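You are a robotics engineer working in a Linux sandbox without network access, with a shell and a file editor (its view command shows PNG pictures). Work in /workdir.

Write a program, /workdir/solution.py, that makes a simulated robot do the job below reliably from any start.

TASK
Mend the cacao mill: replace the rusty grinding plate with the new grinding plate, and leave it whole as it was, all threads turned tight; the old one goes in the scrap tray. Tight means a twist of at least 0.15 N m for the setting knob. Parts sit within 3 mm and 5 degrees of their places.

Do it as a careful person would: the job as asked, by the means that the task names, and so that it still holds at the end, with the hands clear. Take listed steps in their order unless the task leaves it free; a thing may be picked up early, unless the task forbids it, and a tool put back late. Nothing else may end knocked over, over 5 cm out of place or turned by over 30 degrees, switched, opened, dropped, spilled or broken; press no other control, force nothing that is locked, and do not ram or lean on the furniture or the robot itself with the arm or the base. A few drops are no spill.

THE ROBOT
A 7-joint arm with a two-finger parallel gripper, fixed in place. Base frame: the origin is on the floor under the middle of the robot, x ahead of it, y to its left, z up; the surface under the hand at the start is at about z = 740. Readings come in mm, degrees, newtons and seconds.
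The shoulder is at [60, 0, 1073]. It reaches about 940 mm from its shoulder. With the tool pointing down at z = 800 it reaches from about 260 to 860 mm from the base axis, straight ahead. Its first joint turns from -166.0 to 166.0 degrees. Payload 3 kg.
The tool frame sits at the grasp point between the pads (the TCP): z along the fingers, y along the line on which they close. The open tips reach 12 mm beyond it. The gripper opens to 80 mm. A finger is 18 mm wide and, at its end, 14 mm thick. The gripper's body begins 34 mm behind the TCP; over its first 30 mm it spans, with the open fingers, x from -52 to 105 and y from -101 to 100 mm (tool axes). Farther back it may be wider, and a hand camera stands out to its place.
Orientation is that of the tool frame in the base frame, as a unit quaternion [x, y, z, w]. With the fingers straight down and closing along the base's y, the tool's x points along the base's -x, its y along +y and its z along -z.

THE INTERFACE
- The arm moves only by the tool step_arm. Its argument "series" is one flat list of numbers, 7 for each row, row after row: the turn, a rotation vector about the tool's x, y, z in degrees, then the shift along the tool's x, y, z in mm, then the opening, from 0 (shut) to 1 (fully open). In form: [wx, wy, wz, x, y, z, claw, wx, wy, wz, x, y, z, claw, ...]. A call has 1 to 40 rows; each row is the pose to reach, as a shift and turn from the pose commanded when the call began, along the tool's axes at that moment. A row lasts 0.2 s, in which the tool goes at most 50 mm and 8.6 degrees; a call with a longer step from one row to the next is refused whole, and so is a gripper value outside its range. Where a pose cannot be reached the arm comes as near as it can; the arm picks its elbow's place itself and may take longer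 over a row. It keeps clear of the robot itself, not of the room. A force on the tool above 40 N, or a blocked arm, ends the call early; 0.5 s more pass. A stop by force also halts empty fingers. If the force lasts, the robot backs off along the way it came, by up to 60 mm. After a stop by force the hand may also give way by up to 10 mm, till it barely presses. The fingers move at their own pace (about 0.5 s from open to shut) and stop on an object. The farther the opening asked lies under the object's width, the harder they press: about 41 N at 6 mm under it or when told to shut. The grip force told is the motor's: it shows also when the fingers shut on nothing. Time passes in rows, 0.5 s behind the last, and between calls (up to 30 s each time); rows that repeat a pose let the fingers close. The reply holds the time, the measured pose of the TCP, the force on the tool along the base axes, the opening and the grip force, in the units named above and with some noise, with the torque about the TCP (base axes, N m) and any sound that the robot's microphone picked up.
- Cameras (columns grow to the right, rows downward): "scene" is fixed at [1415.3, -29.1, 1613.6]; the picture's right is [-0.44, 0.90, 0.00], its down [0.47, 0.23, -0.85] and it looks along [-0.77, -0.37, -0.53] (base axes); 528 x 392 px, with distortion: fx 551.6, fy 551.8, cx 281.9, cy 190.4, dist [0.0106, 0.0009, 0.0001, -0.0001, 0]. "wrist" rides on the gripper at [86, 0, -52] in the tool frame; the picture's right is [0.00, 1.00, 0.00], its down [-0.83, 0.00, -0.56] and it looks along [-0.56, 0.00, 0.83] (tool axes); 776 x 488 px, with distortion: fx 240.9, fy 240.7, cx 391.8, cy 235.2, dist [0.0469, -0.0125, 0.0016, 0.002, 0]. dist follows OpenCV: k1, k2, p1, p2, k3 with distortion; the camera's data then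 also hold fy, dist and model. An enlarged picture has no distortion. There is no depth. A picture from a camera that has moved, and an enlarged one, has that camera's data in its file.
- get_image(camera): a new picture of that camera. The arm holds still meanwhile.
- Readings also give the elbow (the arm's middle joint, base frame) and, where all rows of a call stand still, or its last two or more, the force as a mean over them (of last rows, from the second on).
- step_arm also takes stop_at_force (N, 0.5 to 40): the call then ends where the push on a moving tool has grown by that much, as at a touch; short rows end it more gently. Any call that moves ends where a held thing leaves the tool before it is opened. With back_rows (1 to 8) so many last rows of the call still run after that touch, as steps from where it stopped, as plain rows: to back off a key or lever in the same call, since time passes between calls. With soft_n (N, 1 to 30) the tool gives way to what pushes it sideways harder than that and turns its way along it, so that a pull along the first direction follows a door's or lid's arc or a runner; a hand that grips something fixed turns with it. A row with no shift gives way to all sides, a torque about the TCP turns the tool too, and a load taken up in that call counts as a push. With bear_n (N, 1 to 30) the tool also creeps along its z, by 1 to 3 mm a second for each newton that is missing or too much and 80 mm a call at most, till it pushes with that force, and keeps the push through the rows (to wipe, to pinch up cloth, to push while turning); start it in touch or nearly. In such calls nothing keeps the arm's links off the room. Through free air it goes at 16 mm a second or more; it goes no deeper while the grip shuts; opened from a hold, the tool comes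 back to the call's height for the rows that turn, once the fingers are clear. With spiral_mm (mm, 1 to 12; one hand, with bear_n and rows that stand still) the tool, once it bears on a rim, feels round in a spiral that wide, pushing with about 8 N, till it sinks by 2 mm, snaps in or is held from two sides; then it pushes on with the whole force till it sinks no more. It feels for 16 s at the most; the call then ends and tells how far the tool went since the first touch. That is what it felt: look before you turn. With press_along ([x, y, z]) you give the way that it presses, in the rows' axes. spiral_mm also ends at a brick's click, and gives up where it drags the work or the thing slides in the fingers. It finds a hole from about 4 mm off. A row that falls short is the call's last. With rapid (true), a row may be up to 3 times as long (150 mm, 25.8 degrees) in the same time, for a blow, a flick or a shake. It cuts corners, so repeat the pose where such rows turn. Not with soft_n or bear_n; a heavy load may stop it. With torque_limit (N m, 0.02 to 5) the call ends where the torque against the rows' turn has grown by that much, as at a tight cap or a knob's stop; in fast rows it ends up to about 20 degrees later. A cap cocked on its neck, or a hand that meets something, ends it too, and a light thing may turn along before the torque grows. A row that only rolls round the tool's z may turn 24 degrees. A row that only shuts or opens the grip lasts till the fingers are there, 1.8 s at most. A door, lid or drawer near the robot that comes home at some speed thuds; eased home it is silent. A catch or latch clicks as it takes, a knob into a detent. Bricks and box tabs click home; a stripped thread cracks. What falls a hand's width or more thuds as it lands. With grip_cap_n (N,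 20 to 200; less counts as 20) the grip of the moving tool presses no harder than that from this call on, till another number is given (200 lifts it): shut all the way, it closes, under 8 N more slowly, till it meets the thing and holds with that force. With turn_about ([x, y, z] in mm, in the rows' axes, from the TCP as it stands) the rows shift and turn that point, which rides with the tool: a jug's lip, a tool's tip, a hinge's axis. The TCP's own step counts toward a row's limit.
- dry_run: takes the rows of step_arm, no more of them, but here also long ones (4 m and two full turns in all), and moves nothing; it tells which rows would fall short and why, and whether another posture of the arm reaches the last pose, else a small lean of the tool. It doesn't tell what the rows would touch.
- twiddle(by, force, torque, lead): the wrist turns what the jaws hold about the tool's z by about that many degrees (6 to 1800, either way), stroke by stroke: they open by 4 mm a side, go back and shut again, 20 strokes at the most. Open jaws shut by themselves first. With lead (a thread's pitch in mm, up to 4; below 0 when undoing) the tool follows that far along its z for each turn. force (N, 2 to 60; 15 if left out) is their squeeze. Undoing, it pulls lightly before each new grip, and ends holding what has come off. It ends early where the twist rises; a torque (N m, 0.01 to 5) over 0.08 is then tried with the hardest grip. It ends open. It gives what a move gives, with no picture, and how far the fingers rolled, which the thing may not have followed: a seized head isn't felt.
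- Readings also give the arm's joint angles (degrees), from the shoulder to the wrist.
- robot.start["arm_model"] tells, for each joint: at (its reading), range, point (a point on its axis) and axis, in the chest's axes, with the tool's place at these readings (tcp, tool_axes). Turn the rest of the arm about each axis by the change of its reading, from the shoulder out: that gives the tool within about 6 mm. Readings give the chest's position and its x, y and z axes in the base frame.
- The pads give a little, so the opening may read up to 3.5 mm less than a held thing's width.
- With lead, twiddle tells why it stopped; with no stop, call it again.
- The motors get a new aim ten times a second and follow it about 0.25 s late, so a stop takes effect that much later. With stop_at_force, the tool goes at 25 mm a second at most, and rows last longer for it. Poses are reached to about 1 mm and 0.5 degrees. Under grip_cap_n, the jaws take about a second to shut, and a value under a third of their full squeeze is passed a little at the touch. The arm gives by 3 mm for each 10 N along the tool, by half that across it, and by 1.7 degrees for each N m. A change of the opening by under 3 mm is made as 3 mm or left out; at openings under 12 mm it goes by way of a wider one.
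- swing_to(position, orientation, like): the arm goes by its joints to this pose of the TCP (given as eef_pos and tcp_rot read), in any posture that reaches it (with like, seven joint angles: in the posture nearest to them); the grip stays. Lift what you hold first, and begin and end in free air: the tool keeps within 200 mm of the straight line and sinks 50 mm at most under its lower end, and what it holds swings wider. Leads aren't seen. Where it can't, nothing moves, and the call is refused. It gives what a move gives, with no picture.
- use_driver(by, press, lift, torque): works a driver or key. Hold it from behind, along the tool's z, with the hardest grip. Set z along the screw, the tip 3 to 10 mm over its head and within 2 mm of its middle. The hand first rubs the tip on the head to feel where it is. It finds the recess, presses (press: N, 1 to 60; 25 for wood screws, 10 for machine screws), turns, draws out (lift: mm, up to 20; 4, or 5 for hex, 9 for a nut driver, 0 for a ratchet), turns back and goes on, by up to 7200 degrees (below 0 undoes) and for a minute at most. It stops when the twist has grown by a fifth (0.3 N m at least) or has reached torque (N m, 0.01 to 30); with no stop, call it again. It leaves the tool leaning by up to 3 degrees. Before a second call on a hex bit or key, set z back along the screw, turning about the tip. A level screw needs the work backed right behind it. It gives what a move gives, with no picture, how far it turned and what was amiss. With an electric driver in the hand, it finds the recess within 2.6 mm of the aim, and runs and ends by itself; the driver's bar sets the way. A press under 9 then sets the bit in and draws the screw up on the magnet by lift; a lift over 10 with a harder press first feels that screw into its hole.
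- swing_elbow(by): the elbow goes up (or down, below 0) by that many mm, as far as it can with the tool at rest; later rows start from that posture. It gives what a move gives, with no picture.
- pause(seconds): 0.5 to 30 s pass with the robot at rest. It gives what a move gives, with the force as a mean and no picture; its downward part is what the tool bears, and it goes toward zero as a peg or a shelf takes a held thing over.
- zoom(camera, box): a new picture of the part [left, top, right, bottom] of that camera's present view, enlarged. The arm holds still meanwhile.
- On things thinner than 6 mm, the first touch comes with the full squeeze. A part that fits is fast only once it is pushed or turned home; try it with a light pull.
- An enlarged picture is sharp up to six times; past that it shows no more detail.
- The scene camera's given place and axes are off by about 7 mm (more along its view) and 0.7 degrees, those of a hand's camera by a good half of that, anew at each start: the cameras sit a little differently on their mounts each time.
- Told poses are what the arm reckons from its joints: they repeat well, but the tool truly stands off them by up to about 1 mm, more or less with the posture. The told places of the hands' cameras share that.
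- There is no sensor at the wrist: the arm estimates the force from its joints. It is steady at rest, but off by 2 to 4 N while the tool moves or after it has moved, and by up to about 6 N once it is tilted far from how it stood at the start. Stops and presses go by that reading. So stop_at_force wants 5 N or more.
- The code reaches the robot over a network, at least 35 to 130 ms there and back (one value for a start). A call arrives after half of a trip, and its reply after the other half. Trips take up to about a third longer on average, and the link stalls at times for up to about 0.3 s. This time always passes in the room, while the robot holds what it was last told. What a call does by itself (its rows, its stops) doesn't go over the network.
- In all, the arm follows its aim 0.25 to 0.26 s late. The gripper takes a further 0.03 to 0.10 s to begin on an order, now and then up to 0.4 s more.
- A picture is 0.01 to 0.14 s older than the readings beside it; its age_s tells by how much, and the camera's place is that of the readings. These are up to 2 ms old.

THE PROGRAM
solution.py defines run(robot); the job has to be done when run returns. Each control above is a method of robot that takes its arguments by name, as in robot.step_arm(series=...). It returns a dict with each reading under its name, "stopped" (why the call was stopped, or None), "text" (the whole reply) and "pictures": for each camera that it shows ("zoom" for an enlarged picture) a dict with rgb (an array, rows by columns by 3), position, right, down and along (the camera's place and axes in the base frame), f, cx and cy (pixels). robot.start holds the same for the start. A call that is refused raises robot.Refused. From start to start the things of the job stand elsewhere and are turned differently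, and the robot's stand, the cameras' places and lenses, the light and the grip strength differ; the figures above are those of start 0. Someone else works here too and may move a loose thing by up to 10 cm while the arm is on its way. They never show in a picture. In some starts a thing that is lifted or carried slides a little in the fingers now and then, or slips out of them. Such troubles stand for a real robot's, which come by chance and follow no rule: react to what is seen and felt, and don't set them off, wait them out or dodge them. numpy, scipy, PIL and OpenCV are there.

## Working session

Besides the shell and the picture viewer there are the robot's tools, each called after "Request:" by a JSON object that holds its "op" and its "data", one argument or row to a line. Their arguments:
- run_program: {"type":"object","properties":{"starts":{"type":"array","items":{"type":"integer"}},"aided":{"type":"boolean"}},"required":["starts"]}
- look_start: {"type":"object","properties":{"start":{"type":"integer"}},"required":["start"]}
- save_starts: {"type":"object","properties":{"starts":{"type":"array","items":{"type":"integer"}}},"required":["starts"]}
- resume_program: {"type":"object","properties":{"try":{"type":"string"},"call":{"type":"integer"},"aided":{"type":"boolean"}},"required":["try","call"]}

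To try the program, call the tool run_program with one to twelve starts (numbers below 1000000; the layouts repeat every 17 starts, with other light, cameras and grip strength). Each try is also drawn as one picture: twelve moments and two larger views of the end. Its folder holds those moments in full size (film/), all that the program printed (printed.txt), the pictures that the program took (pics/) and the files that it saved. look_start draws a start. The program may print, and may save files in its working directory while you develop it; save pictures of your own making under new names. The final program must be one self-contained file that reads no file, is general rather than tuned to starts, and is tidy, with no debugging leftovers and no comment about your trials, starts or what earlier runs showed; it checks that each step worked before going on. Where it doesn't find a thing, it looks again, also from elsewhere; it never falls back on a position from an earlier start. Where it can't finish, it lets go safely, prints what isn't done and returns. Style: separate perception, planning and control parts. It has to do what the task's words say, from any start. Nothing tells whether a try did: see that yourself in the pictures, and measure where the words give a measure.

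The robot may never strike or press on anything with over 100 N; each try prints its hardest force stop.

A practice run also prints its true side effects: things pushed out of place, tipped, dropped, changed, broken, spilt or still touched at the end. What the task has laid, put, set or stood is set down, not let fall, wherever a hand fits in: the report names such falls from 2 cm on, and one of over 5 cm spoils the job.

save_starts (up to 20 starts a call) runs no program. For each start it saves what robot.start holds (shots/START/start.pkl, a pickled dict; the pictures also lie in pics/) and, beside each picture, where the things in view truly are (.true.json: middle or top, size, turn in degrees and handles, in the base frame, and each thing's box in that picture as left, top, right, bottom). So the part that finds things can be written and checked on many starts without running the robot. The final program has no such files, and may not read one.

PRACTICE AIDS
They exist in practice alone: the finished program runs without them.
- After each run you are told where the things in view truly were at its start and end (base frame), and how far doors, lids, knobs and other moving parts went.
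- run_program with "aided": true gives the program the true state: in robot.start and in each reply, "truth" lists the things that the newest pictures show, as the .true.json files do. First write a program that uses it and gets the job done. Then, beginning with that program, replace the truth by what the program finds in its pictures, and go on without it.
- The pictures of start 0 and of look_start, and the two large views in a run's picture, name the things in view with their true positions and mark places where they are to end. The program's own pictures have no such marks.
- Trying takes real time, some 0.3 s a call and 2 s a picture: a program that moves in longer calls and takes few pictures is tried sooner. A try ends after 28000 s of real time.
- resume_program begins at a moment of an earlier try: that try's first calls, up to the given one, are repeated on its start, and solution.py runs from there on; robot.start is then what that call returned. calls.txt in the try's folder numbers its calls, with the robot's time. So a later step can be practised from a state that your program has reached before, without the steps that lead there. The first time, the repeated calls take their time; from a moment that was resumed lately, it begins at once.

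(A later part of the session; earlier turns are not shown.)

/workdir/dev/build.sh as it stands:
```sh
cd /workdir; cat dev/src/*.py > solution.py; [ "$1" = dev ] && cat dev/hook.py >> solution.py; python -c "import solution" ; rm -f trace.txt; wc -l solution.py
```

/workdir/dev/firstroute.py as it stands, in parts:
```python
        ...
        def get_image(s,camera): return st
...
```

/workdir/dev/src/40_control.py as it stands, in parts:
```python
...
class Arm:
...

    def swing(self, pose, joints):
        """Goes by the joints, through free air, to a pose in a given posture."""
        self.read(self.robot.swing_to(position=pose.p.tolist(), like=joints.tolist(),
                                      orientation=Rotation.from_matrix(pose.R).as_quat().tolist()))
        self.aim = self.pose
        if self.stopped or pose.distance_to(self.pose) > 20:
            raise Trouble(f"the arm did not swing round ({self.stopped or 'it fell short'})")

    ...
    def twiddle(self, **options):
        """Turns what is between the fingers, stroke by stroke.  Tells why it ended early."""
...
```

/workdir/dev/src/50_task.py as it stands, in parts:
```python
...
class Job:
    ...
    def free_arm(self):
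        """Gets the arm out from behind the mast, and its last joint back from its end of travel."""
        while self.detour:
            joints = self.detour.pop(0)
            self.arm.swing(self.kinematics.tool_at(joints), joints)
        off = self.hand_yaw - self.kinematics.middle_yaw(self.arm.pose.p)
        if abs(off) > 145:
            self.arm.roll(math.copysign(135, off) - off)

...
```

```bash
cd /workdir; sed -i 's/    def swing(self, pose, joints):/    def swing_to(self, pose, joints):/' dev/src/40_control.py; sed -i 's/self.arm.swing(self/self.arm.swing_to(self/' dev/src/50_task.py; sh dev/build.sh; awk 'length>100' solution.py; python -m pyflakes solution.py 2>&1 | head; tail -25 solution.py; rm -rf dev/src_082; cp -r dev/src dev/src_082; md5sum solution.py
```

```text
2260 solution.py
python3.13: No module named pyflakes
        for attempt in range(4):
            if seat is None:
                break
            self.carry(seat)
            if attempt == 0:
                self.check_mill()
            if stand.is_near(bench.where[STAND], 1, 1):
                bench.note(STAND, stand)    # it has not moved, and was measured better before
            if not self.check_hold():
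                break
            seat = self.planner.seat(part, arm.pose, arm.hold)
            if seat and arm.pose.is_near(seat @ arm.hold.inverse(), 8, 6):
                return seat
        self.park()
        raise Trouble(f"the {part.name} needs a new grip")


def run(robot):
    job = Job(robot)
    try:
        job.mend()
    except Exception as trouble:    # whatever it is, the hand must not stay loaded
        print("Stopped:", trouble)
        job.give_up()
        print("Not done:", "; ".join(name for name, _ in job.steps))
bb99069b8c4aa54f56961a5c3cc3057b  solution.py
```

Request:
{"op": "run_program", "data": {
  "starts": [624,1793,1712,629,630,631,632,633,634,635,636,637]
}}

```text
start 624: the program ran to its end; ended at 1149 s after 522 calls; force stops 0; side effects: none; picture: runs/082_start624/film.png
truly, at the start (base frame, mm): grinding plate middle [136.0, 629.0, 760.0], turned 111.0 degrees; mill runner middle [8.0, 723.0, 851.0], turned -45.0 degrees; copper hopper middle [8.0, 723.0, 850.0], turned -45.0 degrees; mill crank middle [37.0, 694.0, 898.0], turned -45.0 degrees; setting knob middle [8.0, 723.0, 905.0], turned -45.0 degrees; rusty grinding plate middle [8.0, 723.0, 806.0], turned -45.0 degrees; scrap top [178.0, 496.0, 756.0], turned -45.0 degrees
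truly, at the end (base frame, mm): grinding plate middle [9.0, 722.0, 806.0], turned 135.0 degrees; mill runner middle [8.0, 723.0, 851.0], turned -44.0 degrees; copper hopper middle [8.0, 723.0, 850.0], turned -44.0 degrees; mill crank middle [36.0, 695.0, 899.0], turned -46.0 degrees; setting knob middle [9.0, 723.0, 904.0], turned -60.0 degrees; rusty grinding plate middle [190.0, 508.0, 764.0], turned -10.0 degrees; scrap top [178.0, 496.0, 756.0], turned -45.0 degrees; cacao mill stand middle [9.0, 723.0, 830.0], turned -45.0 degrees; cacao mill work board middle [-20.0, 694.0, 746.0], turned -45.0 degrees
Done: find the mill, the tray and the new plate
Setback: the setting knob slipped out of the fingers
Setback: the setting knob slipped out of the fingers
Done: unscrew the setting knob
Done: take off the crank
Done: take off the runner and hopper
Done: put the rusty plate in the scrap tray
Done: fit the new plate
Done: fit the runner and hopper
Done: fit the crank
Done: screw the setting knob tight
Done: see that the rusty plate is still in the tray

start 1793: the program ran to its end; ended at 816 s after 361 calls; force stops 0; side effects: none; picture: runs/082_start1793/film.png
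truly, at the start (base frame, mm): grinding plate middle [370.0, 575.0, 760.0], turned 169.0 degrees; mill runner middle [150.0, 652.0, 851.0], turned -45.0 degrees; copper hopper middle [150.0, 652.0, 850.0], turned -45.0 degrees; mill crank middle [178.0, 624.0, 898.0], turned -45.0 degrees; setting knob middle [150.0, 652.0, 905.0], turned -45.0 degrees; rusty grinding plate middle [150.0, 652.0, 806.0], turned -45.0 degrees; scrap top [320.0, 426.0, 756.0], turned -45.0 degrees
truly, at the end (base frame, mm): grinding plate middle [149.0, 652.0, 806.0], turned -135.0 degrees; mill runner middle [149.0, 652.0, 851.0], turned -43.0 degrees; copper hopper middle [149.0, 652.0, 850.0], turned -43.0 degrees; mill crank middle [176.0, 625.0, 899.0], turned -45.0 degrees; setting knob middle [150.0, 652.0, 904.0], turned 124.0 degrees; rusty grinding plate middle [307.0, 437.0, 764.0], turned -50.0 degrees; scrap top [319.0, 426.0, 756.0], turned -45.0 degrees; cacao mill stand middle [150.0, 652.0, 830.0], turned -45.0 degrees; cacao mill work board middle [121.0, 624.0, 746.0], turned -45.0 degrees; scrap tray middle [319.0, 426.0, 762.0], turned -45.0 degrees
Done: find the mill, the tray and the new plate
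Done: unscrew the setting knob
Done: take off the crank
Done: take off the runner and hopper
Done: put the rusty plate in the scrap tray
Done: fit the new plate
Done: fit the runner and hopper
Done: fit the crank
Done: screw the setting knob tight
Done: see that the rusty plate is still in the tray

start 1712: the program ran to its end; ended at 827 s after 358 calls; force stops 0; side effects: none; picture: runs/082_start1712/film.png
truly, at the start (base frame, mm): grinding plate middle [136.0, 629.0, 760.0], turned 111.0 degrees; mill runner middle [8.0, 723.0, 851.0], turned -45.0 degrees; copper hopper middle [8.0, 723.0, 850.0], turned -45.0 degrees; mill crank middle [37.0, 694.0, 898.0], turned -45.0 degrees; setting knob middle [8.0, 723.0, 905.0], turned -45.0 degrees; rusty grinding plate middle [8.0, 723.0, 806.0], turned -45.0 degrees; scrap top [178.0, 496.0, 756.0], turned -45.0 degrees; scrap tray middle [178.0, 496.0, 762.0], turned -45.0 degrees
truly, at the end (base frame, mm): grinding plate middle [8.0, 723.0, 806.0], turned 135.0 degrees; mill runner middle [8.0, 723.0, 851.0], turned -43.0 degrees; copper hopper middle [7.0, 723.0, 850.0], turned -43.0 degrees; mill crank middle [36.0, 695.0, 899.0], turned -45.0 degrees; setting knob middle [8.0, 723.0, 904.0], turned -27.0 degrees; rusty grinding plate middle [189.0, 508.0, 764.0], turned -10.0 degrees; scrap top [178.0, 496.0, 756.0], turned -45.0 degrees; cacao mill stand middle [8.0, 723.0, 830.0], turned -45.0 degrees; cacao mill work board middle [-20.0, 694.0, 746.0], turned -45.0 degrees
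Done: find the mill, the tray and the new plate
Done: unscrew the setting knob
Done: take off the crank
Done: take off the runner and hopper
Done: put the rusty plate in the scrap tray
Done: fit the new plate
Done: fit the runner and hopper
Done: fit the crank
Done: screw the setting knob tight
Done: see that the rusty plate is still in the tray

start 629: the program ran to its end; ended at 838 s after 398 calls; force stops 0; side effects: none; picture: runs/082_start629/film.png
truly, at the start (base frame, mm): grinding plate middle [469.0, -557.0, 760.0], turned -30.0 degrees; mill runner middle [605.0, -467.0, 851.0], turned -180.0 degrees; copper hopper middle [605.0, -467.0, 850.0], turned -180.0 degrees; mill crank middle [565.0, -467.0, 898.0], turned -180.0 degrees; setting knob middle [605.0, -467.0, 905.0], turned -180.0 degrees; rusty grinding plate middle [605.0, -467.0, 806.0], turned -180.0 degrees; scrap top [325.0, -427.0, 756.0], turned -180.0 degrees
truly, at the end (base frame, mm): grinding plate middle [605.0, -466.0, 806.0], turned 1.0 degrees; mill runner middle [606.0, -467.0, 851.0], turned -178.0 degrees; copper hopper middle [606.0, -466.0, 850.0], turned -179.0 degrees; mill crank middle [567.0, -467.0, 899.0], turned 180.0 degrees; setting knob middle [605.0, -467.0, 904.0], turned -178.0 degrees; rusty grinding plate middle [341.0, -427.0, 764.0], turned 131.0 degrees; scrap top [325.0, -427.0, 756.0], turned -180.0 degrees; cacao mill stand middle [605.0, -467.0, 830.0], turned -180.0 degrees; cacao mill work board middle [605.0, -427.0, 746.0], turned -180.0 degrees
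Done: find the mill, the tray and the new plate
Done: unscrew the setting knob
Done: take off the crank
Done: take off the runner and hopper
Done: put the rusty plate in the scrap tray
Done: fit the new plate
Done: fit the runner and hopper
Done: fit the crank
Done: screw the setting knob tight
Done: see that the rusty plate is still in the tray

start 630: the program ran to its end; ended at 979 s after 448 calls; force stops 0; side effects: none; picture: runs/082_start630/film.png
truly, at the start (base frame, mm): grinding plate middle [638.0, 185.0, 755.0], turned -44.0 degrees; mill runner middle [783.0, 95.0, 851.0], turned 90.0 degrees; copper hopper middle [783.0, 95.0, 850.0], turned 90.0 degrees; mill crank middle [783.0, 135.0, 898.0], turned 90.0 degrees; setting knob middle [783.0, 95.0, 905.0], turned 90.0 degrees; rusty grinding plate middle [783.0, 95.0, 806.0], turned 90.0 degrees; scrap top [823.0, 375.0, 756.0], turned 90.0 degrees
truly, at the end (base frame, mm): grinding plate middle [784.0, 96.0, 806.0], turned 90.0 degrees; mill runner middle [783.0, 95.0, 851.0], turned 91.0 degrees; copper hopper middle [783.0, 95.0, 850.0], turned 91.0 degrees; mill crank middle [784.0, 134.0, 899.0], turned 89.0 degrees; setting knob middle [783.0, 95.0, 904.0], turned 73.0 degrees; rusty grinding plate middle [808.0, 376.0, 764.0], turned -150.0 degrees; scrap top [823.0, 375.0, 756.0], turned 90.0 degrees; cacao mill stand middle [783.0, 95.0, 830.0], turned 90.0 degrees; cacao mill work board middle [823.0, 95.0, 746.0], turned 90.0 degrees; leaflet middle [469.0, 210.0, 873.0], turned 91.0 degrees
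Done: find the mill, the tray and the new plate
Done: unscrew the setting knob
Done: take off the crank
Done: take off the runner and hopper
Setback: the rusty plate needs a new grip to reach the tray
Done: put the rusty plate in the scrap tray
Done: fit the new plate
Done: fit the runner and hopper
Done: fit the crank
Done: screw the setting knob tight
Done: see that the rusty plate is still in the tray

start 631: the program ran to its end; ended at 816 s after 365 calls; force stops 0; side effects: none; picture: runs/082_start631/film.png
truly, at the start (base frame, mm): grinding plate middle [706.0, 236.0, 760.0], turned -25.0 degrees; mill runner middle [645.0, 369.0, 851.0], turned -45.0 degrees; copper hopper middle [645.0, 369.0, 850.0], turned -45.0 degrees; mill crank middle [673.0, 341.0, 898.0], turned -45.0 degrees; setting knob middle [645.0, 369.0, 905.0], turned -45.0 degrees; rusty grinding plate middle [645.0, 369.0, 806.0], turned -45.0 degrees; scrap top [815.0, 143.0, 756.0], turned -45.0 degrees
truly, at the end (base frame, mm): grinding plate middle [644.0, 369.0, 806.0], turned 45.0 degrees; mill runner middle [644.0, 369.0, 851.0], turned -44.0 degrees; copper hopper middle [643.0, 368.0, 850.0], turned -44.0 degrees; mill crank middle [671.0, 341.0, 899.0], turned -46.0 degrees; setting knob middle [645.0, 369.0, 904.0], turned 83.0 degrees; rusty grinding plate middle [803.0, 154.0, 764.0], turned -40.0 degrees; scrap top [815.0, 143.0, 756.0], turned -45.0 degrees; cacao mill stand middle [645.0, 369.0, 830.0], turned -45.0 degrees; cacao mill work board middle [617.0, 341.0, 746.0], turned -45.0 degrees; leaflet middle [861.0, 552.0, 873.0], turned -38.0 degrees; scrap tray middle [815.0, 143.0, 762.0], turned -45.0 degrees
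Done: find the mill, the tray and the new plate
Done: unscrew the setting knob
Done: take off the crank
Done: take off the runner and hopper
Done: put the rusty plate in the scrap tray
Done: fit the new plate
Done: fit the runner and hopper
Done: fit the crank
Done: screw the setting knob tight
Done: see that the rusty plate is still in the tray

start 632: the program ran to its end; ended at 780 s after 354 calls; force stops 0; side effects: none; picture: runs/082_start632/film.png
truly, at the start (base frame, mm): grinding plate middle [693.0, 25.0, 760.0], turned 136.0 degrees; mill runner middle [793.0, 133.0, 851.0], turned -135.0 degrees; copper hopper middle [793.0, 133.0, 850.0], turned -135.0 degrees; mill crank middle [765.0, 105.0, 898.0], turned -135.0 degrees; setting knob middle [793.0, 133.0, 905.0], turned -135.0 degrees; rusty grinding plate middle [793.0, 133.0, 806.0], turned -135.0 degrees; scrap top [567.0, -37.0, 756.0], turned -135.0 degrees
truly, at the end (base frame, mm): grinding plate middle [794.0, 134.0, 806.0], turned 135.0 degrees; mill runner middle [794.0, 134.0, 851.0], turned -133.0 degrees; copper hopper middle [793.0, 134.0, 850.0], turned -133.0 degrees; mill crank middle [766.0, 106.0, 899.0], turned -135.0 degrees; setting knob middle [793.0, 133.0, 904.0], turned -103.0 degrees; rusty grinding plate middle [578.0, -25.0, 764.0], turned 160.0 degrees; scrap top [567.0, -37.0, 756.0], turned -135.0 degrees; cacao mill stand middle [793.0, 133.0, 830.0], turned -135.0 degrees; cacao mill work board middle [765.0, 161.0, 746.0], turned -135.0 degrees; leaflet middle [899.0, -109.0, 873.0], turned -136.0 degrees
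Done: find the mill, the tray and the new plate
Done: unscrew the setting knob
Done: take off the crank
Done: take off the runner and hopper
Done: put the rusty plate in the scrap tray
Done: fit the new plate
Done: fit the runner and hopper
Done: fit the crank
Done: screw the setting knob tight
Done: see that the rusty plate is still in the tray

start 633: the program ran to its end; ended at 825 s after 373 calls; force stops 0; side effects: none; picture: runs/082_start633/film.png
truly, at the start (base frame, mm): grinding plate middle [668.0, 47.0, 760.0], turned 168.0 degrees; mill runner middle [793.0, 133.0, 851.0], turned -135.0 degrees; copper hopper middle [793.0, 133.0, 850.0], turned -135.0 degrees; mill crank middle [765.0, 105.0, 898.0], turned -135.0 degrees; setting knob middle [793.0, 133.0, 905.0], turned -135.0 degrees; rusty grinding plate middle [793.0, 133.0, 806.0], turned -135.0 degrees; scrap top [726.0, -101.0, 756.0], turned 172.0 degrees
truly, at the end (base frame, mm): grinding plate middle [793.0, 133.0, 806.0], turned 135.0 degrees; mill runner middle [793.0, 133.0, 851.0], turned -133.0 degrees; copper hopper middle [793.0, 132.0, 850.0], turned -133.0 degrees; mill crank middle [765.0, 105.0, 899.0], turned -135.0 degrees; setting knob middle [793.0, 133.0, 904.0], turned -104.0 degrees; rusty grinding plate middle [728.0, -86.0, 764.0], turned -140.0 degrees; scrap top [726.0, -101.0, 756.0], turned 172.0 degrees; cacao mill stand middle [793.0, 133.0, 830.0], turned -135.0 degrees; cacao mill work board middle [765.0, 161.0, 746.0], turned -135.0 degrees; scrap tray middle [726.0, -101.0, 762.0], turned 172.0 degrees
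Done: find the mill, the tray and the new plate
Done: unscrew the setting knob
Done: take off the crank
Done: take off the runner and hopper
Done: put the rusty plate in the scrap tray
Done: fit the new plate
Done: fit the runner and hopper
Done: fit the crank
Done: screw the setting knob tight
Done: see that the rusty plate is still in the tray

start 634: the program ran to its end; ended at 856 s after 387 calls; force stops 0; side effects: none; picture: runs/082_start634/film.png
truly, at the start (base frame, mm): grinding plate middle [650.0, 492.0, 758.0], turned 13.0 degrees; mill runner middle [517.0, 655.0, 851.0], turned -90.0 degrees; copper hopper middle [517.0, 655.0, 850.0], turned -90.0 degrees; mill crank middle [517.0, 615.0, 898.0], turned -90.0 degrees; setting knob middle [517.0, 655.0, 905.0], turned -90.0 degrees; rusty grinding plate middle [517.0, 655.0, 806.0], turned -90.0 degrees; scrap top [477.0, 375.0, 756.0], turned -90.0 degrees
truly, at the end (base frame, mm): grinding plate middle [518.0, 654.0, 806.0], turned -6.0 degrees; mill runner middle [518.0, 654.0, 851.0], turned -94.0 degrees; copper hopper middle [518.0, 655.0, 850.0], turned -94.0 degrees; mill crank middle [514.0, 616.0, 899.0], turned -96.0 degrees; setting knob middle [518.0, 654.0, 904.0], turned -94.0 degrees; rusty grinding plate middle [478.0, 392.0, 764.0], turned -140.0 degrees; scrap top [477.0, 375.0, 756.0], turned -90.0 degrees; cacao mill stand middle [518.0, 654.0, 830.0], turned -96.0 degrees; cacao mill work board middle [477.0, 655.0, 746.0], turned -90.0 degrees; scrap tray middle [477.0, 375.0, 762.0], turned -90.0 degrees
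Done: find the mill, the tray and the new plate
Done: unscrew the setting knob
Done: take off the crank
Done: take off the runner and hopper
Done: put the rusty plate in the scrap tray
Done: fit the new plate
Done: fit the runner and hopper
Done: fit the crank
Done: screw the setting knob tight
Done: see that the rusty plate is still in the tray

start 635: the program ran to its end; ended at 824 s after 362 calls; force stops 0; side effects: none; picture: runs/082_start635/film.png
truly, at the start (base frame, mm): grinding plate middle [462.0, 527.0, 760.0], turned -168.0 degrees; mill runner middle [699.0, 409.0, 851.0], turned 135.0 degrees; copper hopper middle [699.0, 409.0, 850.0], turned 135.0 degrees; mill crank middle [670.0, 437.0, 898.0], turned 135.0 degrees; setting knob middle [699.0, 409.0, 905.0], turned 135.0 degrees; rusty grinding plate middle [699.0, 409.0, 806.0], turned 135.0 degrees; scrap top [529.0, 635.0, 756.0], turned 135.0 degrees; leaflet middle [479.0, 147.0, 873.0], turned 143.0 degrees
truly, at the end (base frame, mm): grinding plate middle [699.0, 408.0, 806.0], turned -45.0 degrees; mill runner middle [698.0, 408.0, 851.0], turned 137.0 degrees; copper hopper middle [697.0, 408.0, 850.0], turned 137.0 degrees; mill crank middle [670.0, 436.0, 899.0], turned 135.0 degrees; setting knob middle [698.0, 408.0, 904.0], turned -45.0 degrees; rusty grinding plate middle [518.0, 644.0, 764.0], turned 159.0 degrees; scrap top [529.0, 635.0, 756.0], turned 135.0 degrees; cacao mill stand middle [698.0, 408.0, 830.0], turned 135.0 degrees; cacao mill work board middle [727.0, 437.0, 746.0], turned 135.0 degrees; leaflet middle [479.0, 147.0, 873.0], turned 143.0 degrees; scrap tray middle [529.0, 635.0, 762.0], turned 135.0 degrees
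Done: find the mill, the tray and the new plate
Done: unscrew the setting knob
Done: take off the crank
Done: take off the runner and hopper
Done: put the rusty plate in the scrap tray
Done: fit the new plate
Done: fit the runner and hopper
Done: fit the crank
Done: screw the setting knob tight
Done: see that the rusty plate is still in the tray

start 636: the program ran to its end; ended at 902 s after 417 calls; force stops 0; side effects: none; picture: runs/082_start636/film.png
truly, at the start (base frame, mm): grinding plate middle [737.0, 449.0, 760.0], turned -161.0 degrees; mill runner middle [503.0, 581.0, 851.0], turned -45.0 degrees; copper hopper middle [503.0, 581.0, 850.0], turned -45.0 degrees; mill crank middle [532.0, 553.0, 898.0], turned -45.0 degrees; setting knob middle [503.0, 581.0, 905.0], turned -45.0 degrees; rusty grinding plate middle [503.0, 581.0, 806.0], turned -45.0 degrees; scrap top [673.0, 355.0, 756.0], turned -45.0 degrees
truly, at the end (base frame, mm): grinding plate middle [504.0, 581.0, 806.0], turned -46.0 degrees; mill runner middle [503.0, 581.0, 851.0], turned -43.0 degrees; copper hopper middle [503.0, 581.0, 850.0], turned -43.0 degrees; mill crank middle [530.0, 553.0, 899.0], turned -45.0 degrees; setting knob middle [503.0, 581.0, 904.0], turned -43.0 degrees; rusty grinding plate middle [663.0, 365.0, 764.0], turned -40.0 degrees; scrap top [673.0, 355.0, 756.0], turned -45.0 degrees; cacao mill stand middle [503.0, 581.0, 830.0], turned -45.0 degrees; cacao mill work board middle [475.0, 553.0, 746.0], turned -45.0 degrees; scrap tray middle [673.0, 355.0, 762.0], turned -45.0 degrees
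Done: find the mill, the tray and the new plate
Done: unscrew the setting knob
Done: take off the crank
Done: take off the runner and hopper
Done: put the rusty plate in the scrap tray
Setback: the new plate slipped out of the fingers
Done: fit the new plate
Done: fit the runner and hopper
Done: fit the crank
Done: screw the setting knob tight
Done: see that the rusty plate is still in the tray

start 637: the program ran to its end; ended at 810 s after 377 calls; force stops 0; side effects: none; picture: runs/082_start637/film.png
truly, at the start (base frame, mm): grinding plate middle [370.0, 575.0, 760.0], turned 169.0 degrees; mill runner middle [150.0, 652.0, 851.0], turned -45.0 degrees; copper hopper middle [150.0, 652.0, 850.0], turned -45.0 degrees; mill crank middle [178.0, 624.0, 898.0], turned -45.0 degrees; setting knob middle [150.0, 652.0, 905.0], turned -45.0 degrees; rusty grinding plate middle [150.0, 652.0, 806.0], turned -45.0 degrees; scrap top [320.0, 426.0, 756.0], turned -45.0 degrees
truly, at the end (base frame, mm): grinding plate middle [149.0, 652.0, 806.0], turned -135.0 degrees; mill runner middle [150.0, 651.0, 851.0], turned -44.0 degrees; copper hopper middle [149.0, 651.0, 850.0], turned -44.0 degrees; mill crank middle [177.0, 624.0, 899.0], turned -46.0 degrees; setting knob middle [150.0, 652.0, 904.0], turned 108.0 degrees; rusty grinding plate middle [307.0, 438.0, 764.0], turned -50.0 degrees; scrap top [320.0, 426.0, 756.0], turned -45.0 degrees; cacao mill stand middle [150.0, 652.0, 830.0], turned -45.0 degrees; cacao mill work board middle [122.0, 624.0, 746.0], turned -45.0 degrees; scrap tray middle [320.0, 426.0, 762.0], turned -45.0 degrees
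Done: find the mill, the tray and the new plate
Done: unscrew the setting knob
Done: take off the crank
Done: take off the runner and hopper
Done: put the rusty plate in the scrap tray
Done: fit the new plate
Done: fit the runner and hopper
Done: fit the crank
Done: screw the setting knob tight
Done: see that the rusty plate is still in the tray
```

```bash
cd /workdir; ls runs/082_start634; cat dev/creep.py | head -30; grep -n twiddle runs/082_start634/calls.txt; sed -n 400,600p dev/src/50_task.py
```

```text
calls.txt
film
film.png
pics
printed.txt
solution.py
import sys; sys.path.insert(0,'/workdir/dev')
from tr import *
np.set_printoptions(suppress=True,precision=1,linewidth=200)
for d in sorted(sum((glob.glob('/workdir/runs/%s*'%a) for a in sys.argv[1:]),[])):
    try: st,rec=pickle.load(open(d+'/rec.pkl','rb'))
    except Exception: continue
    S=[(n,t) for n,k,r in rec for t in r.get('truth',[]) if t['name']=='cacao mill stand']
    if not S: continue
    c=np.array([[*t['centre'][:2],t['yaw']] for n,t in S]); c-=c[0]; c[:,2]=wrap(c[:,2])
    w=[]; prev=None
    for n,k,r in rec:
        if n=='twiddle' and not r['stopped']: w.append((k['by'],apart(prev['eef_pos'],r['eef_pos']),r['joint angles'][3]))
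        if 'eef_pos' in r: prev=r
    w=np.array(w)
    print(d[14:],'%2d'%(int(d.split('start')[1])%17),'end',c[-1],'max',np.abs(c).max(0),'wander off %.1f on %.1f max %.1f'%(w[w[:,0]<0,1].mean(),w[w[:,0]>0,1].mean() if (w[:,0]>0).any() else 0,w[:,1].max()),'elbow %d'%w[:,2].mean())
47:47 119.6 s twiddle
58:58 154.9 s twiddle
67:67 189.3 s twiddle
78:78 224.3 s twiddle
85:85 256.1 s twiddle
96:96 292.1 s twiddle
103:103 309.3 s twiddle
323:323 674.3 s twiddle
334:334 704.9 s twiddle
342:342 732.3 s twiddle
353:353 763.0 s twiddle
362:362 792.2 s twiddle
369:369 819.0 s twiddle
380:380 848.1 s twiddle
        motion = bench.where[part] @ before.inverse()
        if grip.distance_to(motion @ grip) > 5 or before.angle_to(bench.where[part]) > 8:
            self.arm.line(above)
            return None
        yaw, lean, _ = grip.hand_angles
        return Pose.hand(motion @ grip.p, yaw + motion.yaw, lean)

    def lift(self, part):
        """Shuts the fingers on a part, unscrews it if need be, and raises it clear."""
        arm, bench = self.arm, self.bench
        at = bench.where[part]
        hold = arm.aim.inverse() @ at
        if part is KNOB and bench.on_spindle(at):
            if not self.turn_knob(-1, until="come off"):
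                raise Trouble("the setting knob does not come off")
            at = arm.pose @ hold
        arm.shut()
        if not 0.7 * part.width < arm.opening < part.width + 4.5:
            self.lost = part
            raise Trouble(f"the fingers did not get hold of the {part.name}")
        arm.held, arm.hold = part, hold
        bench.take(part)
        arm.rise(bench.headroom(part, at), step=7)
        self.check_hold()

    def check_hold(self):
        """Looks how the part sits in the fingers.  Tells whether that could be seen."""
        hold = self.eyes.held_part()
        self.arm.hold = hold or self.arm.hold
        return hold is not None

    def turn_knob(self, way, until, **options):
        """Screws the knob on (1) or off (-1), a turn at a time, centring on it before each.

        Tells whether the turning came to the end that is named by `until`.
        """
        arm, bench = self.arm, self.bench
        yaw = self.kinematics.middle_yaw(bench.where[KNOB].p) + 85 * way
        for _ in range(14):
            arm.jaws(KNOB.opening)
            arm.line(Pose.hand(bench.where[KNOB] @ (0, 0, KNOB.grip_height), self.hand_yaw))
            arm.roll(yaw - self.hand_yaw)
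            if not self.eyes.confirm(KNOB):
                self.lost = KNOB
                raise Trouble("the setting knob is out of sight")
            arm.settle(Pose.hand(bench.where[KNOB] @ (0, 0, KNOB.grip_height), yaw))
            before = arm.pose
            why = arm.twiddle(by=360 * way, lead=THREAD_PITCH * way, force=self.KNOB_SQUEEZE,
                              **options)
            bench.note(KNOB, bench.where[KNOB].raised(arm.height_over(before)))
            if until in why:
                return True
        return False

    # --- Putting the runner and hopper right ---

    def stand_up(self):
        """Swings the toppled runner back onto its foot, by its hopper."""
        arm, bench = self.arm, self.bench
        grip, angle = self.planner.righting(bench.where[RUNNER])
        if self.approach(RUNNER, grip, FULL_OPENING):
            arm.jaws(HOPPER.width - 4)
            swing = self.planner.swing(bench.where[RUNNER], arm.aim, angle, 36)
            arm.follow(swing, stop_at_force=20)
            arm.feel(arm.aim.raised(-20))
            arm.jaws(FULL_OPENING)
            self.lose(RUNNER, arm.pose)
            arm.rise(Bench.HOVER)
            self.recover()

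    def straighten(self, hopper):
        """Lifts the hopper off the collar of the parked runner and lowers it onto it squarely."""
        arm, runner = self.arm, self.bench.where[RUNNER]
        grip = self.planner.any_grip(HOPPER, hopper)
        arm.aim_opening = FULL_OPENING
        self.travel(grip.raised(Bench.HOVER))
        if not arm.feel(grip, 3):
            raise Trouble("something keeps the fingers from the hopper")
        arm.jaws(HOPPER.width - 4)
        arm.rise(10, step=3)
        hopper = self.eyes.hopper(runner.raised(10)) or hopper.raised(10)
        home = Pose.level(runner.p, hopper.yaw) @ hopper.inverse() @ arm.pose
        arm.settle(home.raised(10))
        arm.feel(home.raised(-3))
        arm.jaws(FULL_OPENING)
        arm.rise(Bench.HOVER)

    def centre_hopper(self):
        """Takes the seated hopper between the finger tips and slides it to the runner's middle."""
        arm, bench = self.arm, self.bench
        self.pinches -= 1
        if self.approach(RUNNER, self.planner.pinch(arm.pose), FULL_OPENING):
            for slack in (8, 4.5, 1, -2.5):
                arm.jaws(HOPPER.width + slack)
            hopper = self.eyes.confirm(RUNNER) and self.eyes.hopper(bench.where[RUNNER])
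            if hopper:
                arm.settle(arm.pose.shifted((bench.where[RUNNER].p - hopper.p) * (1, 1, 0)))
            arm.jaws(FULL_OPENING)
            arm.rise(bench.headroom(RUNNER, bench.where[RUNNER]))

    # --- Setting parts down ---

    def park(self, avoid=()):
        """Stands the held part on a free spot of the board."""
        arm, taken = self.arm, list(avoid)
        for _ in range(4):
            place = self.planner.parking(arm.held, arm.pose, arm.hold, taken)
            self.carry(place)
            if self.eyes.is_bare(arm.held, place):
                return self.set_down(place)
            taken.append(place)
        raise Trouble(f"no free place for the {arm.held.name}")

    def set_down(self, place, opening=None):
        """Lowers the held part till it touches, and lets go."""
        arm = self.arm
        doubt = 6 if self.check_hold() and place.tilt < 1 else 30
        hand = place @ arm.hold.inverse()
        arm.line(hand.raised(doubt + 4))
        if arm.feel(hand.raised(-16)) or arm.height_over(hand) > doubt:
            raise Trouble(f"the {arm.held.name} did not touch down where it should")
        self.release(arm.held, place, opening)

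    def let_go(self):
        """Lowers the held part onto whatever is under it."""
        arm = self.arm
        arm.feel(arm.aim.raised(self.bench.level - 20 - arm.pose.p[2]), 4)
        arm.jaws(arm.held.opening)

    def release(self, part, place, opening=None):
        """Lets go of the part that stands at `place`, rises, and looks at it."""
        arm, bench = self.arm, self.bench
        arm.jaws(opening or part.opening - 4)
        bench.note(part, place)
        arm.rise(bench.headroom(part, place))
        if place.tilt > 1:
            self.lose(part, place)
        elif not self.eyes.confirm(part, any_turn=True):
            self.lost = part
        self.recover()

    def insert(self, part):
        """Threads the held part onto the spindle, down to its seat.  Gives its pose there."""
        arm, bench = self.arm, self.bench
        short, leeway = (KNOB_THREAD, 4.5) if part is KNOB else (0, 2)
        for twist in (0, 0, 4, -4):
            seat = self.aim_at_spindle(part).raised(short).spun(twist)
            hand = seat @ arm.hold.inverse()
            arm.settle(hand.raised(bench.level + SPINDLE_TOP + 3 - seat.p[2]))
            arm.feel(hand.raised(-5), 2.5)
            for _ in range(3):
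                if arm.height_over(hand) > leeway:
                    arm.spiral(3)
            if arm.height_over(hand) <= leeway:
                return seat
            arm.rise(bench.level + SPINDLE_TOP + 25 - (arm.pose @ arm.hold).p[2], step=8)
        self.park()
        raise Trouble(f"the {part.name} does not go onto its seat")

    def aim_at_spindle(self, part):
        """Brings the held part over the spindle and looks at both.  Gives the seat to go for."""
        arm, bench = self.arm, self.bench
        seat, stand = self.planner.seat(part, arm.pose, arm.hold), bench.where[STAND]
        for attempt in range(4):
            if seat is None:
                break
            self.carry(seat)
            if attempt == 0:
                self.check_mill()
            if stand.is_near(bench.where[STAND], 1, 1):
                bench.note(STAND, stand)    # it has not moved, and was measured better before
            if not self.check_hold():
                break
            seat = self.planner.seat(part, arm.pose, arm.hold)
            if seat and arm.pose.is_near(seat @ arm.hold.inverse(), 8, 6):
                return seat
        self.park()
        raise Trouble(f"the {part.name} needs a new grip")


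def run(robot):
    job = Job(robot)
    try:
        job.mend()
    except Exception as trouble:    # whatever it is, the hand must not stay loaded
        print("Stopped:", trouble)
        job.give_up()
        print("Not done:", "; ".join(name for name, _ in job.steps))
```

View /workdir/runs/082_start634/film.png

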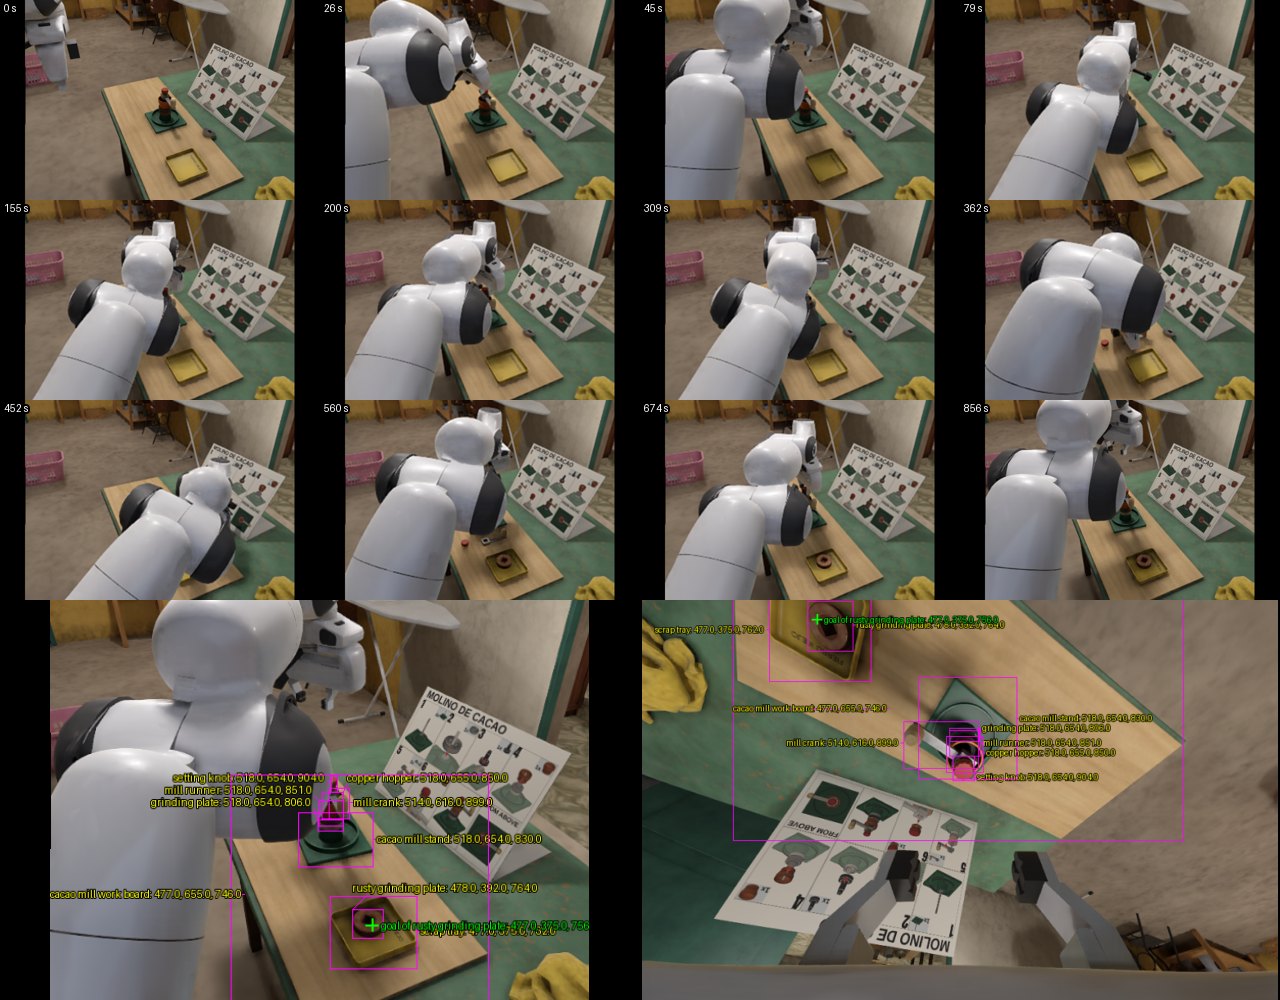

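```bash
cd /workdir; sed -n 374,388p runs/082_start634/calls.txt; cat > solution.py <<'E'
def run(robot):
    def show(r):
        print([(t['name'][-8:], t['centre'], t['yaw']) for t in r.get('truth', []) if t['name'] in ('cacao mill stand', 'setting knob', 'mill crank')])
    show(robot.get_image(camera='wrist'))
    r = robot.twiddle(by=360, lead=1.5, force=30, torque=0.3); print(r['text']); show(robot.get_image(camera='wrist'))
    r = robot.twiddle(by=30, lead=1.5, force=30, torque=0.2); print(r['text']); show(robot.get_image(camera='wrist'))
E
grep -n "THREAD_PITCH" dev/src/10_things.py
```

```text
374 825.3 s zoom
375 826.4 s step_arm
376 827.4 s step_arm
377 828.4 s step_arm
378 829.4 s step_arm
379 830.4 s step_arm
380 848.1 s twiddle
381 849.8 s step_arm
382 851.5 s step_arm
383 851.6 s zoom
384 854.3 s step_arm
385 854.4 s zoom
386 854.7 s zoom
387 856.4 s step_arm
10:SPINDLE_TOP, KNOB_THREAD, THREAD_PITCH = 156.0, 7.5, 1.25
```

```bash
cd /workdir; sed -i 's/lead=1.5/lead=1.25/g' solution.py
```

```text
(no output)
```

Request:
{"op": "resume_program", "data": {
  "try": "082_start634",
  "call": 379,
  "aided": true
}}

```text
start 634: the program ran to its end; ended at 859 s after 5 calls; force stops 0; side effects: none; picture: runs/083_start634/film.png
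truly, at the start (base frame, mm): grinding plate middle [650.0, 492.0, 758.0], turned 13.0 degrees; mill runner middle [517.0, 655.0, 851.0], turned -90.0 degrees; copper hopper middle [517.0, 655.0, 850.0], turned -90.0 degrees; mill crank middle [517.0, 615.0, 898.0], turned -90.0 degrees; setting knob middle [517.0, 655.0, 905.0], turned -90.0 degrees; rusty grinding plate middle [517.0, 655.0, 806.0], turned -90.0 degrees; scrap top [477.0, 375.0, 756.0], turned -90.0 degrees
truly, at the end (base frame, mm): grinding plate middle [518.0, 654.0, 806.0], turned -1.0 degrees; mill runner middle [518.0, 655.0, 851.0], turned -89.0 degrees; copper hopper middle [518.0, 655.0, 850.0], turned -89.0 degrees; mill crank middle [518.0, 616.0, 899.0], turned -91.0 degrees; setting knob middle [518.0, 654.0, 904.0], turned -88.0 degrees; rusty grinding plate middle [478.0, 392.0, 764.0], turned -140.0 degrees; scrap top [477.0, 375.0, 756.0], turned -90.0 degrees; cacao mill stand middle [518.0, 654.0, 830.0], turned -91.0 degrees; cacao mill work board middle [477.0, 655.0, 746.0], turned -90.0 degrees; scrap tray middle [477.0, 375.0, 762.0], turned -90.0 degrees; leaflet middle [838.0, 618.0, 873.0], turned -83.0 degrees
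[('ll crank', [518.0, 616.0, 898.0], -90.0), ('ing knob', [518.0, 654.0, 905.0], 117.0), ('ll stand', [518.0, 654.0, 830.0], -90.0)]
t: 847.9
eef_pos: [518.8, 653.8, 914.8]
tcp_rot: [-0.219, 0.976, 0.0, -0.001]
ft_force: [-0.6, 3.1, -1.2]
mean force: [-0.78, 3.01, -1.19]
wrist_torque: [-0.23, -0.08, 0.13]
opening: 41.5
finger_force: 0.1
joint angles: [53.5, 63.1, 3.4, 42.1, -3.1, 75.0, 30.5]
elbow: [246.1, 259.0, 1143.1]
chest position: [0.1, -0.0, 1072.9]
chest axes: [[1.0, 0.0, 0.0], [0.0, 1.0, 0.0], [0.0, 0.0, 1.0]]
fingers rolled: 198.0
strokes: 3
stopped: the twist at the wrist rose to the torque asked for
[('ll crank', [518.0, 616.0, 899.0], -91.0), ('ing knob', [518.0, 654.0, 904.0], -88.0), ('ll stand', [518.0, 654.0, 830.0], -91.0)]
t: 859.1
eef_pos: [518.7, 653.8, 914.8]
tcp_rot: [-0.216, 0.976, 0.0, -0.002]
ft_force: [-1.0, 1.2, -1.6]
mean force: [-0.84, 1.28, -1.66]
wrist_torque: [0.05, -0.21, 0.14]
opening: 41.5
finger_force: 0.0
joint angles: [53.5, 63.1, 3.4, 42.2, -3.1, 75.0, 30.9]
elbow: [246.1, 259.0, 1143.1]
chest position: [0.1, -0.0, 1072.9]
chest axes: [[1.0, 0.0, 0.0], [0.0, 1.0, 0.0], [0.0, 0.0, 1.0]]
fingers rolled: 0.0
strokes: 2
stopped: the twist at the wrist rose to the torque asked for
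[('ll crank', [518.0, 616.0, 899.0], -91.0), ('ing knob', [518.0, 654.0, 904.0], -88.0), ('ll stand', [518.0, 654.0, 830.0], -91.0)]
```

```bash
cd /workdir; sh dev/build.sh; md5sum solution.py
```

```text
2260 solution.py
bb99069b8c4aa54f56961a5c3cc3057b  solution.py
```

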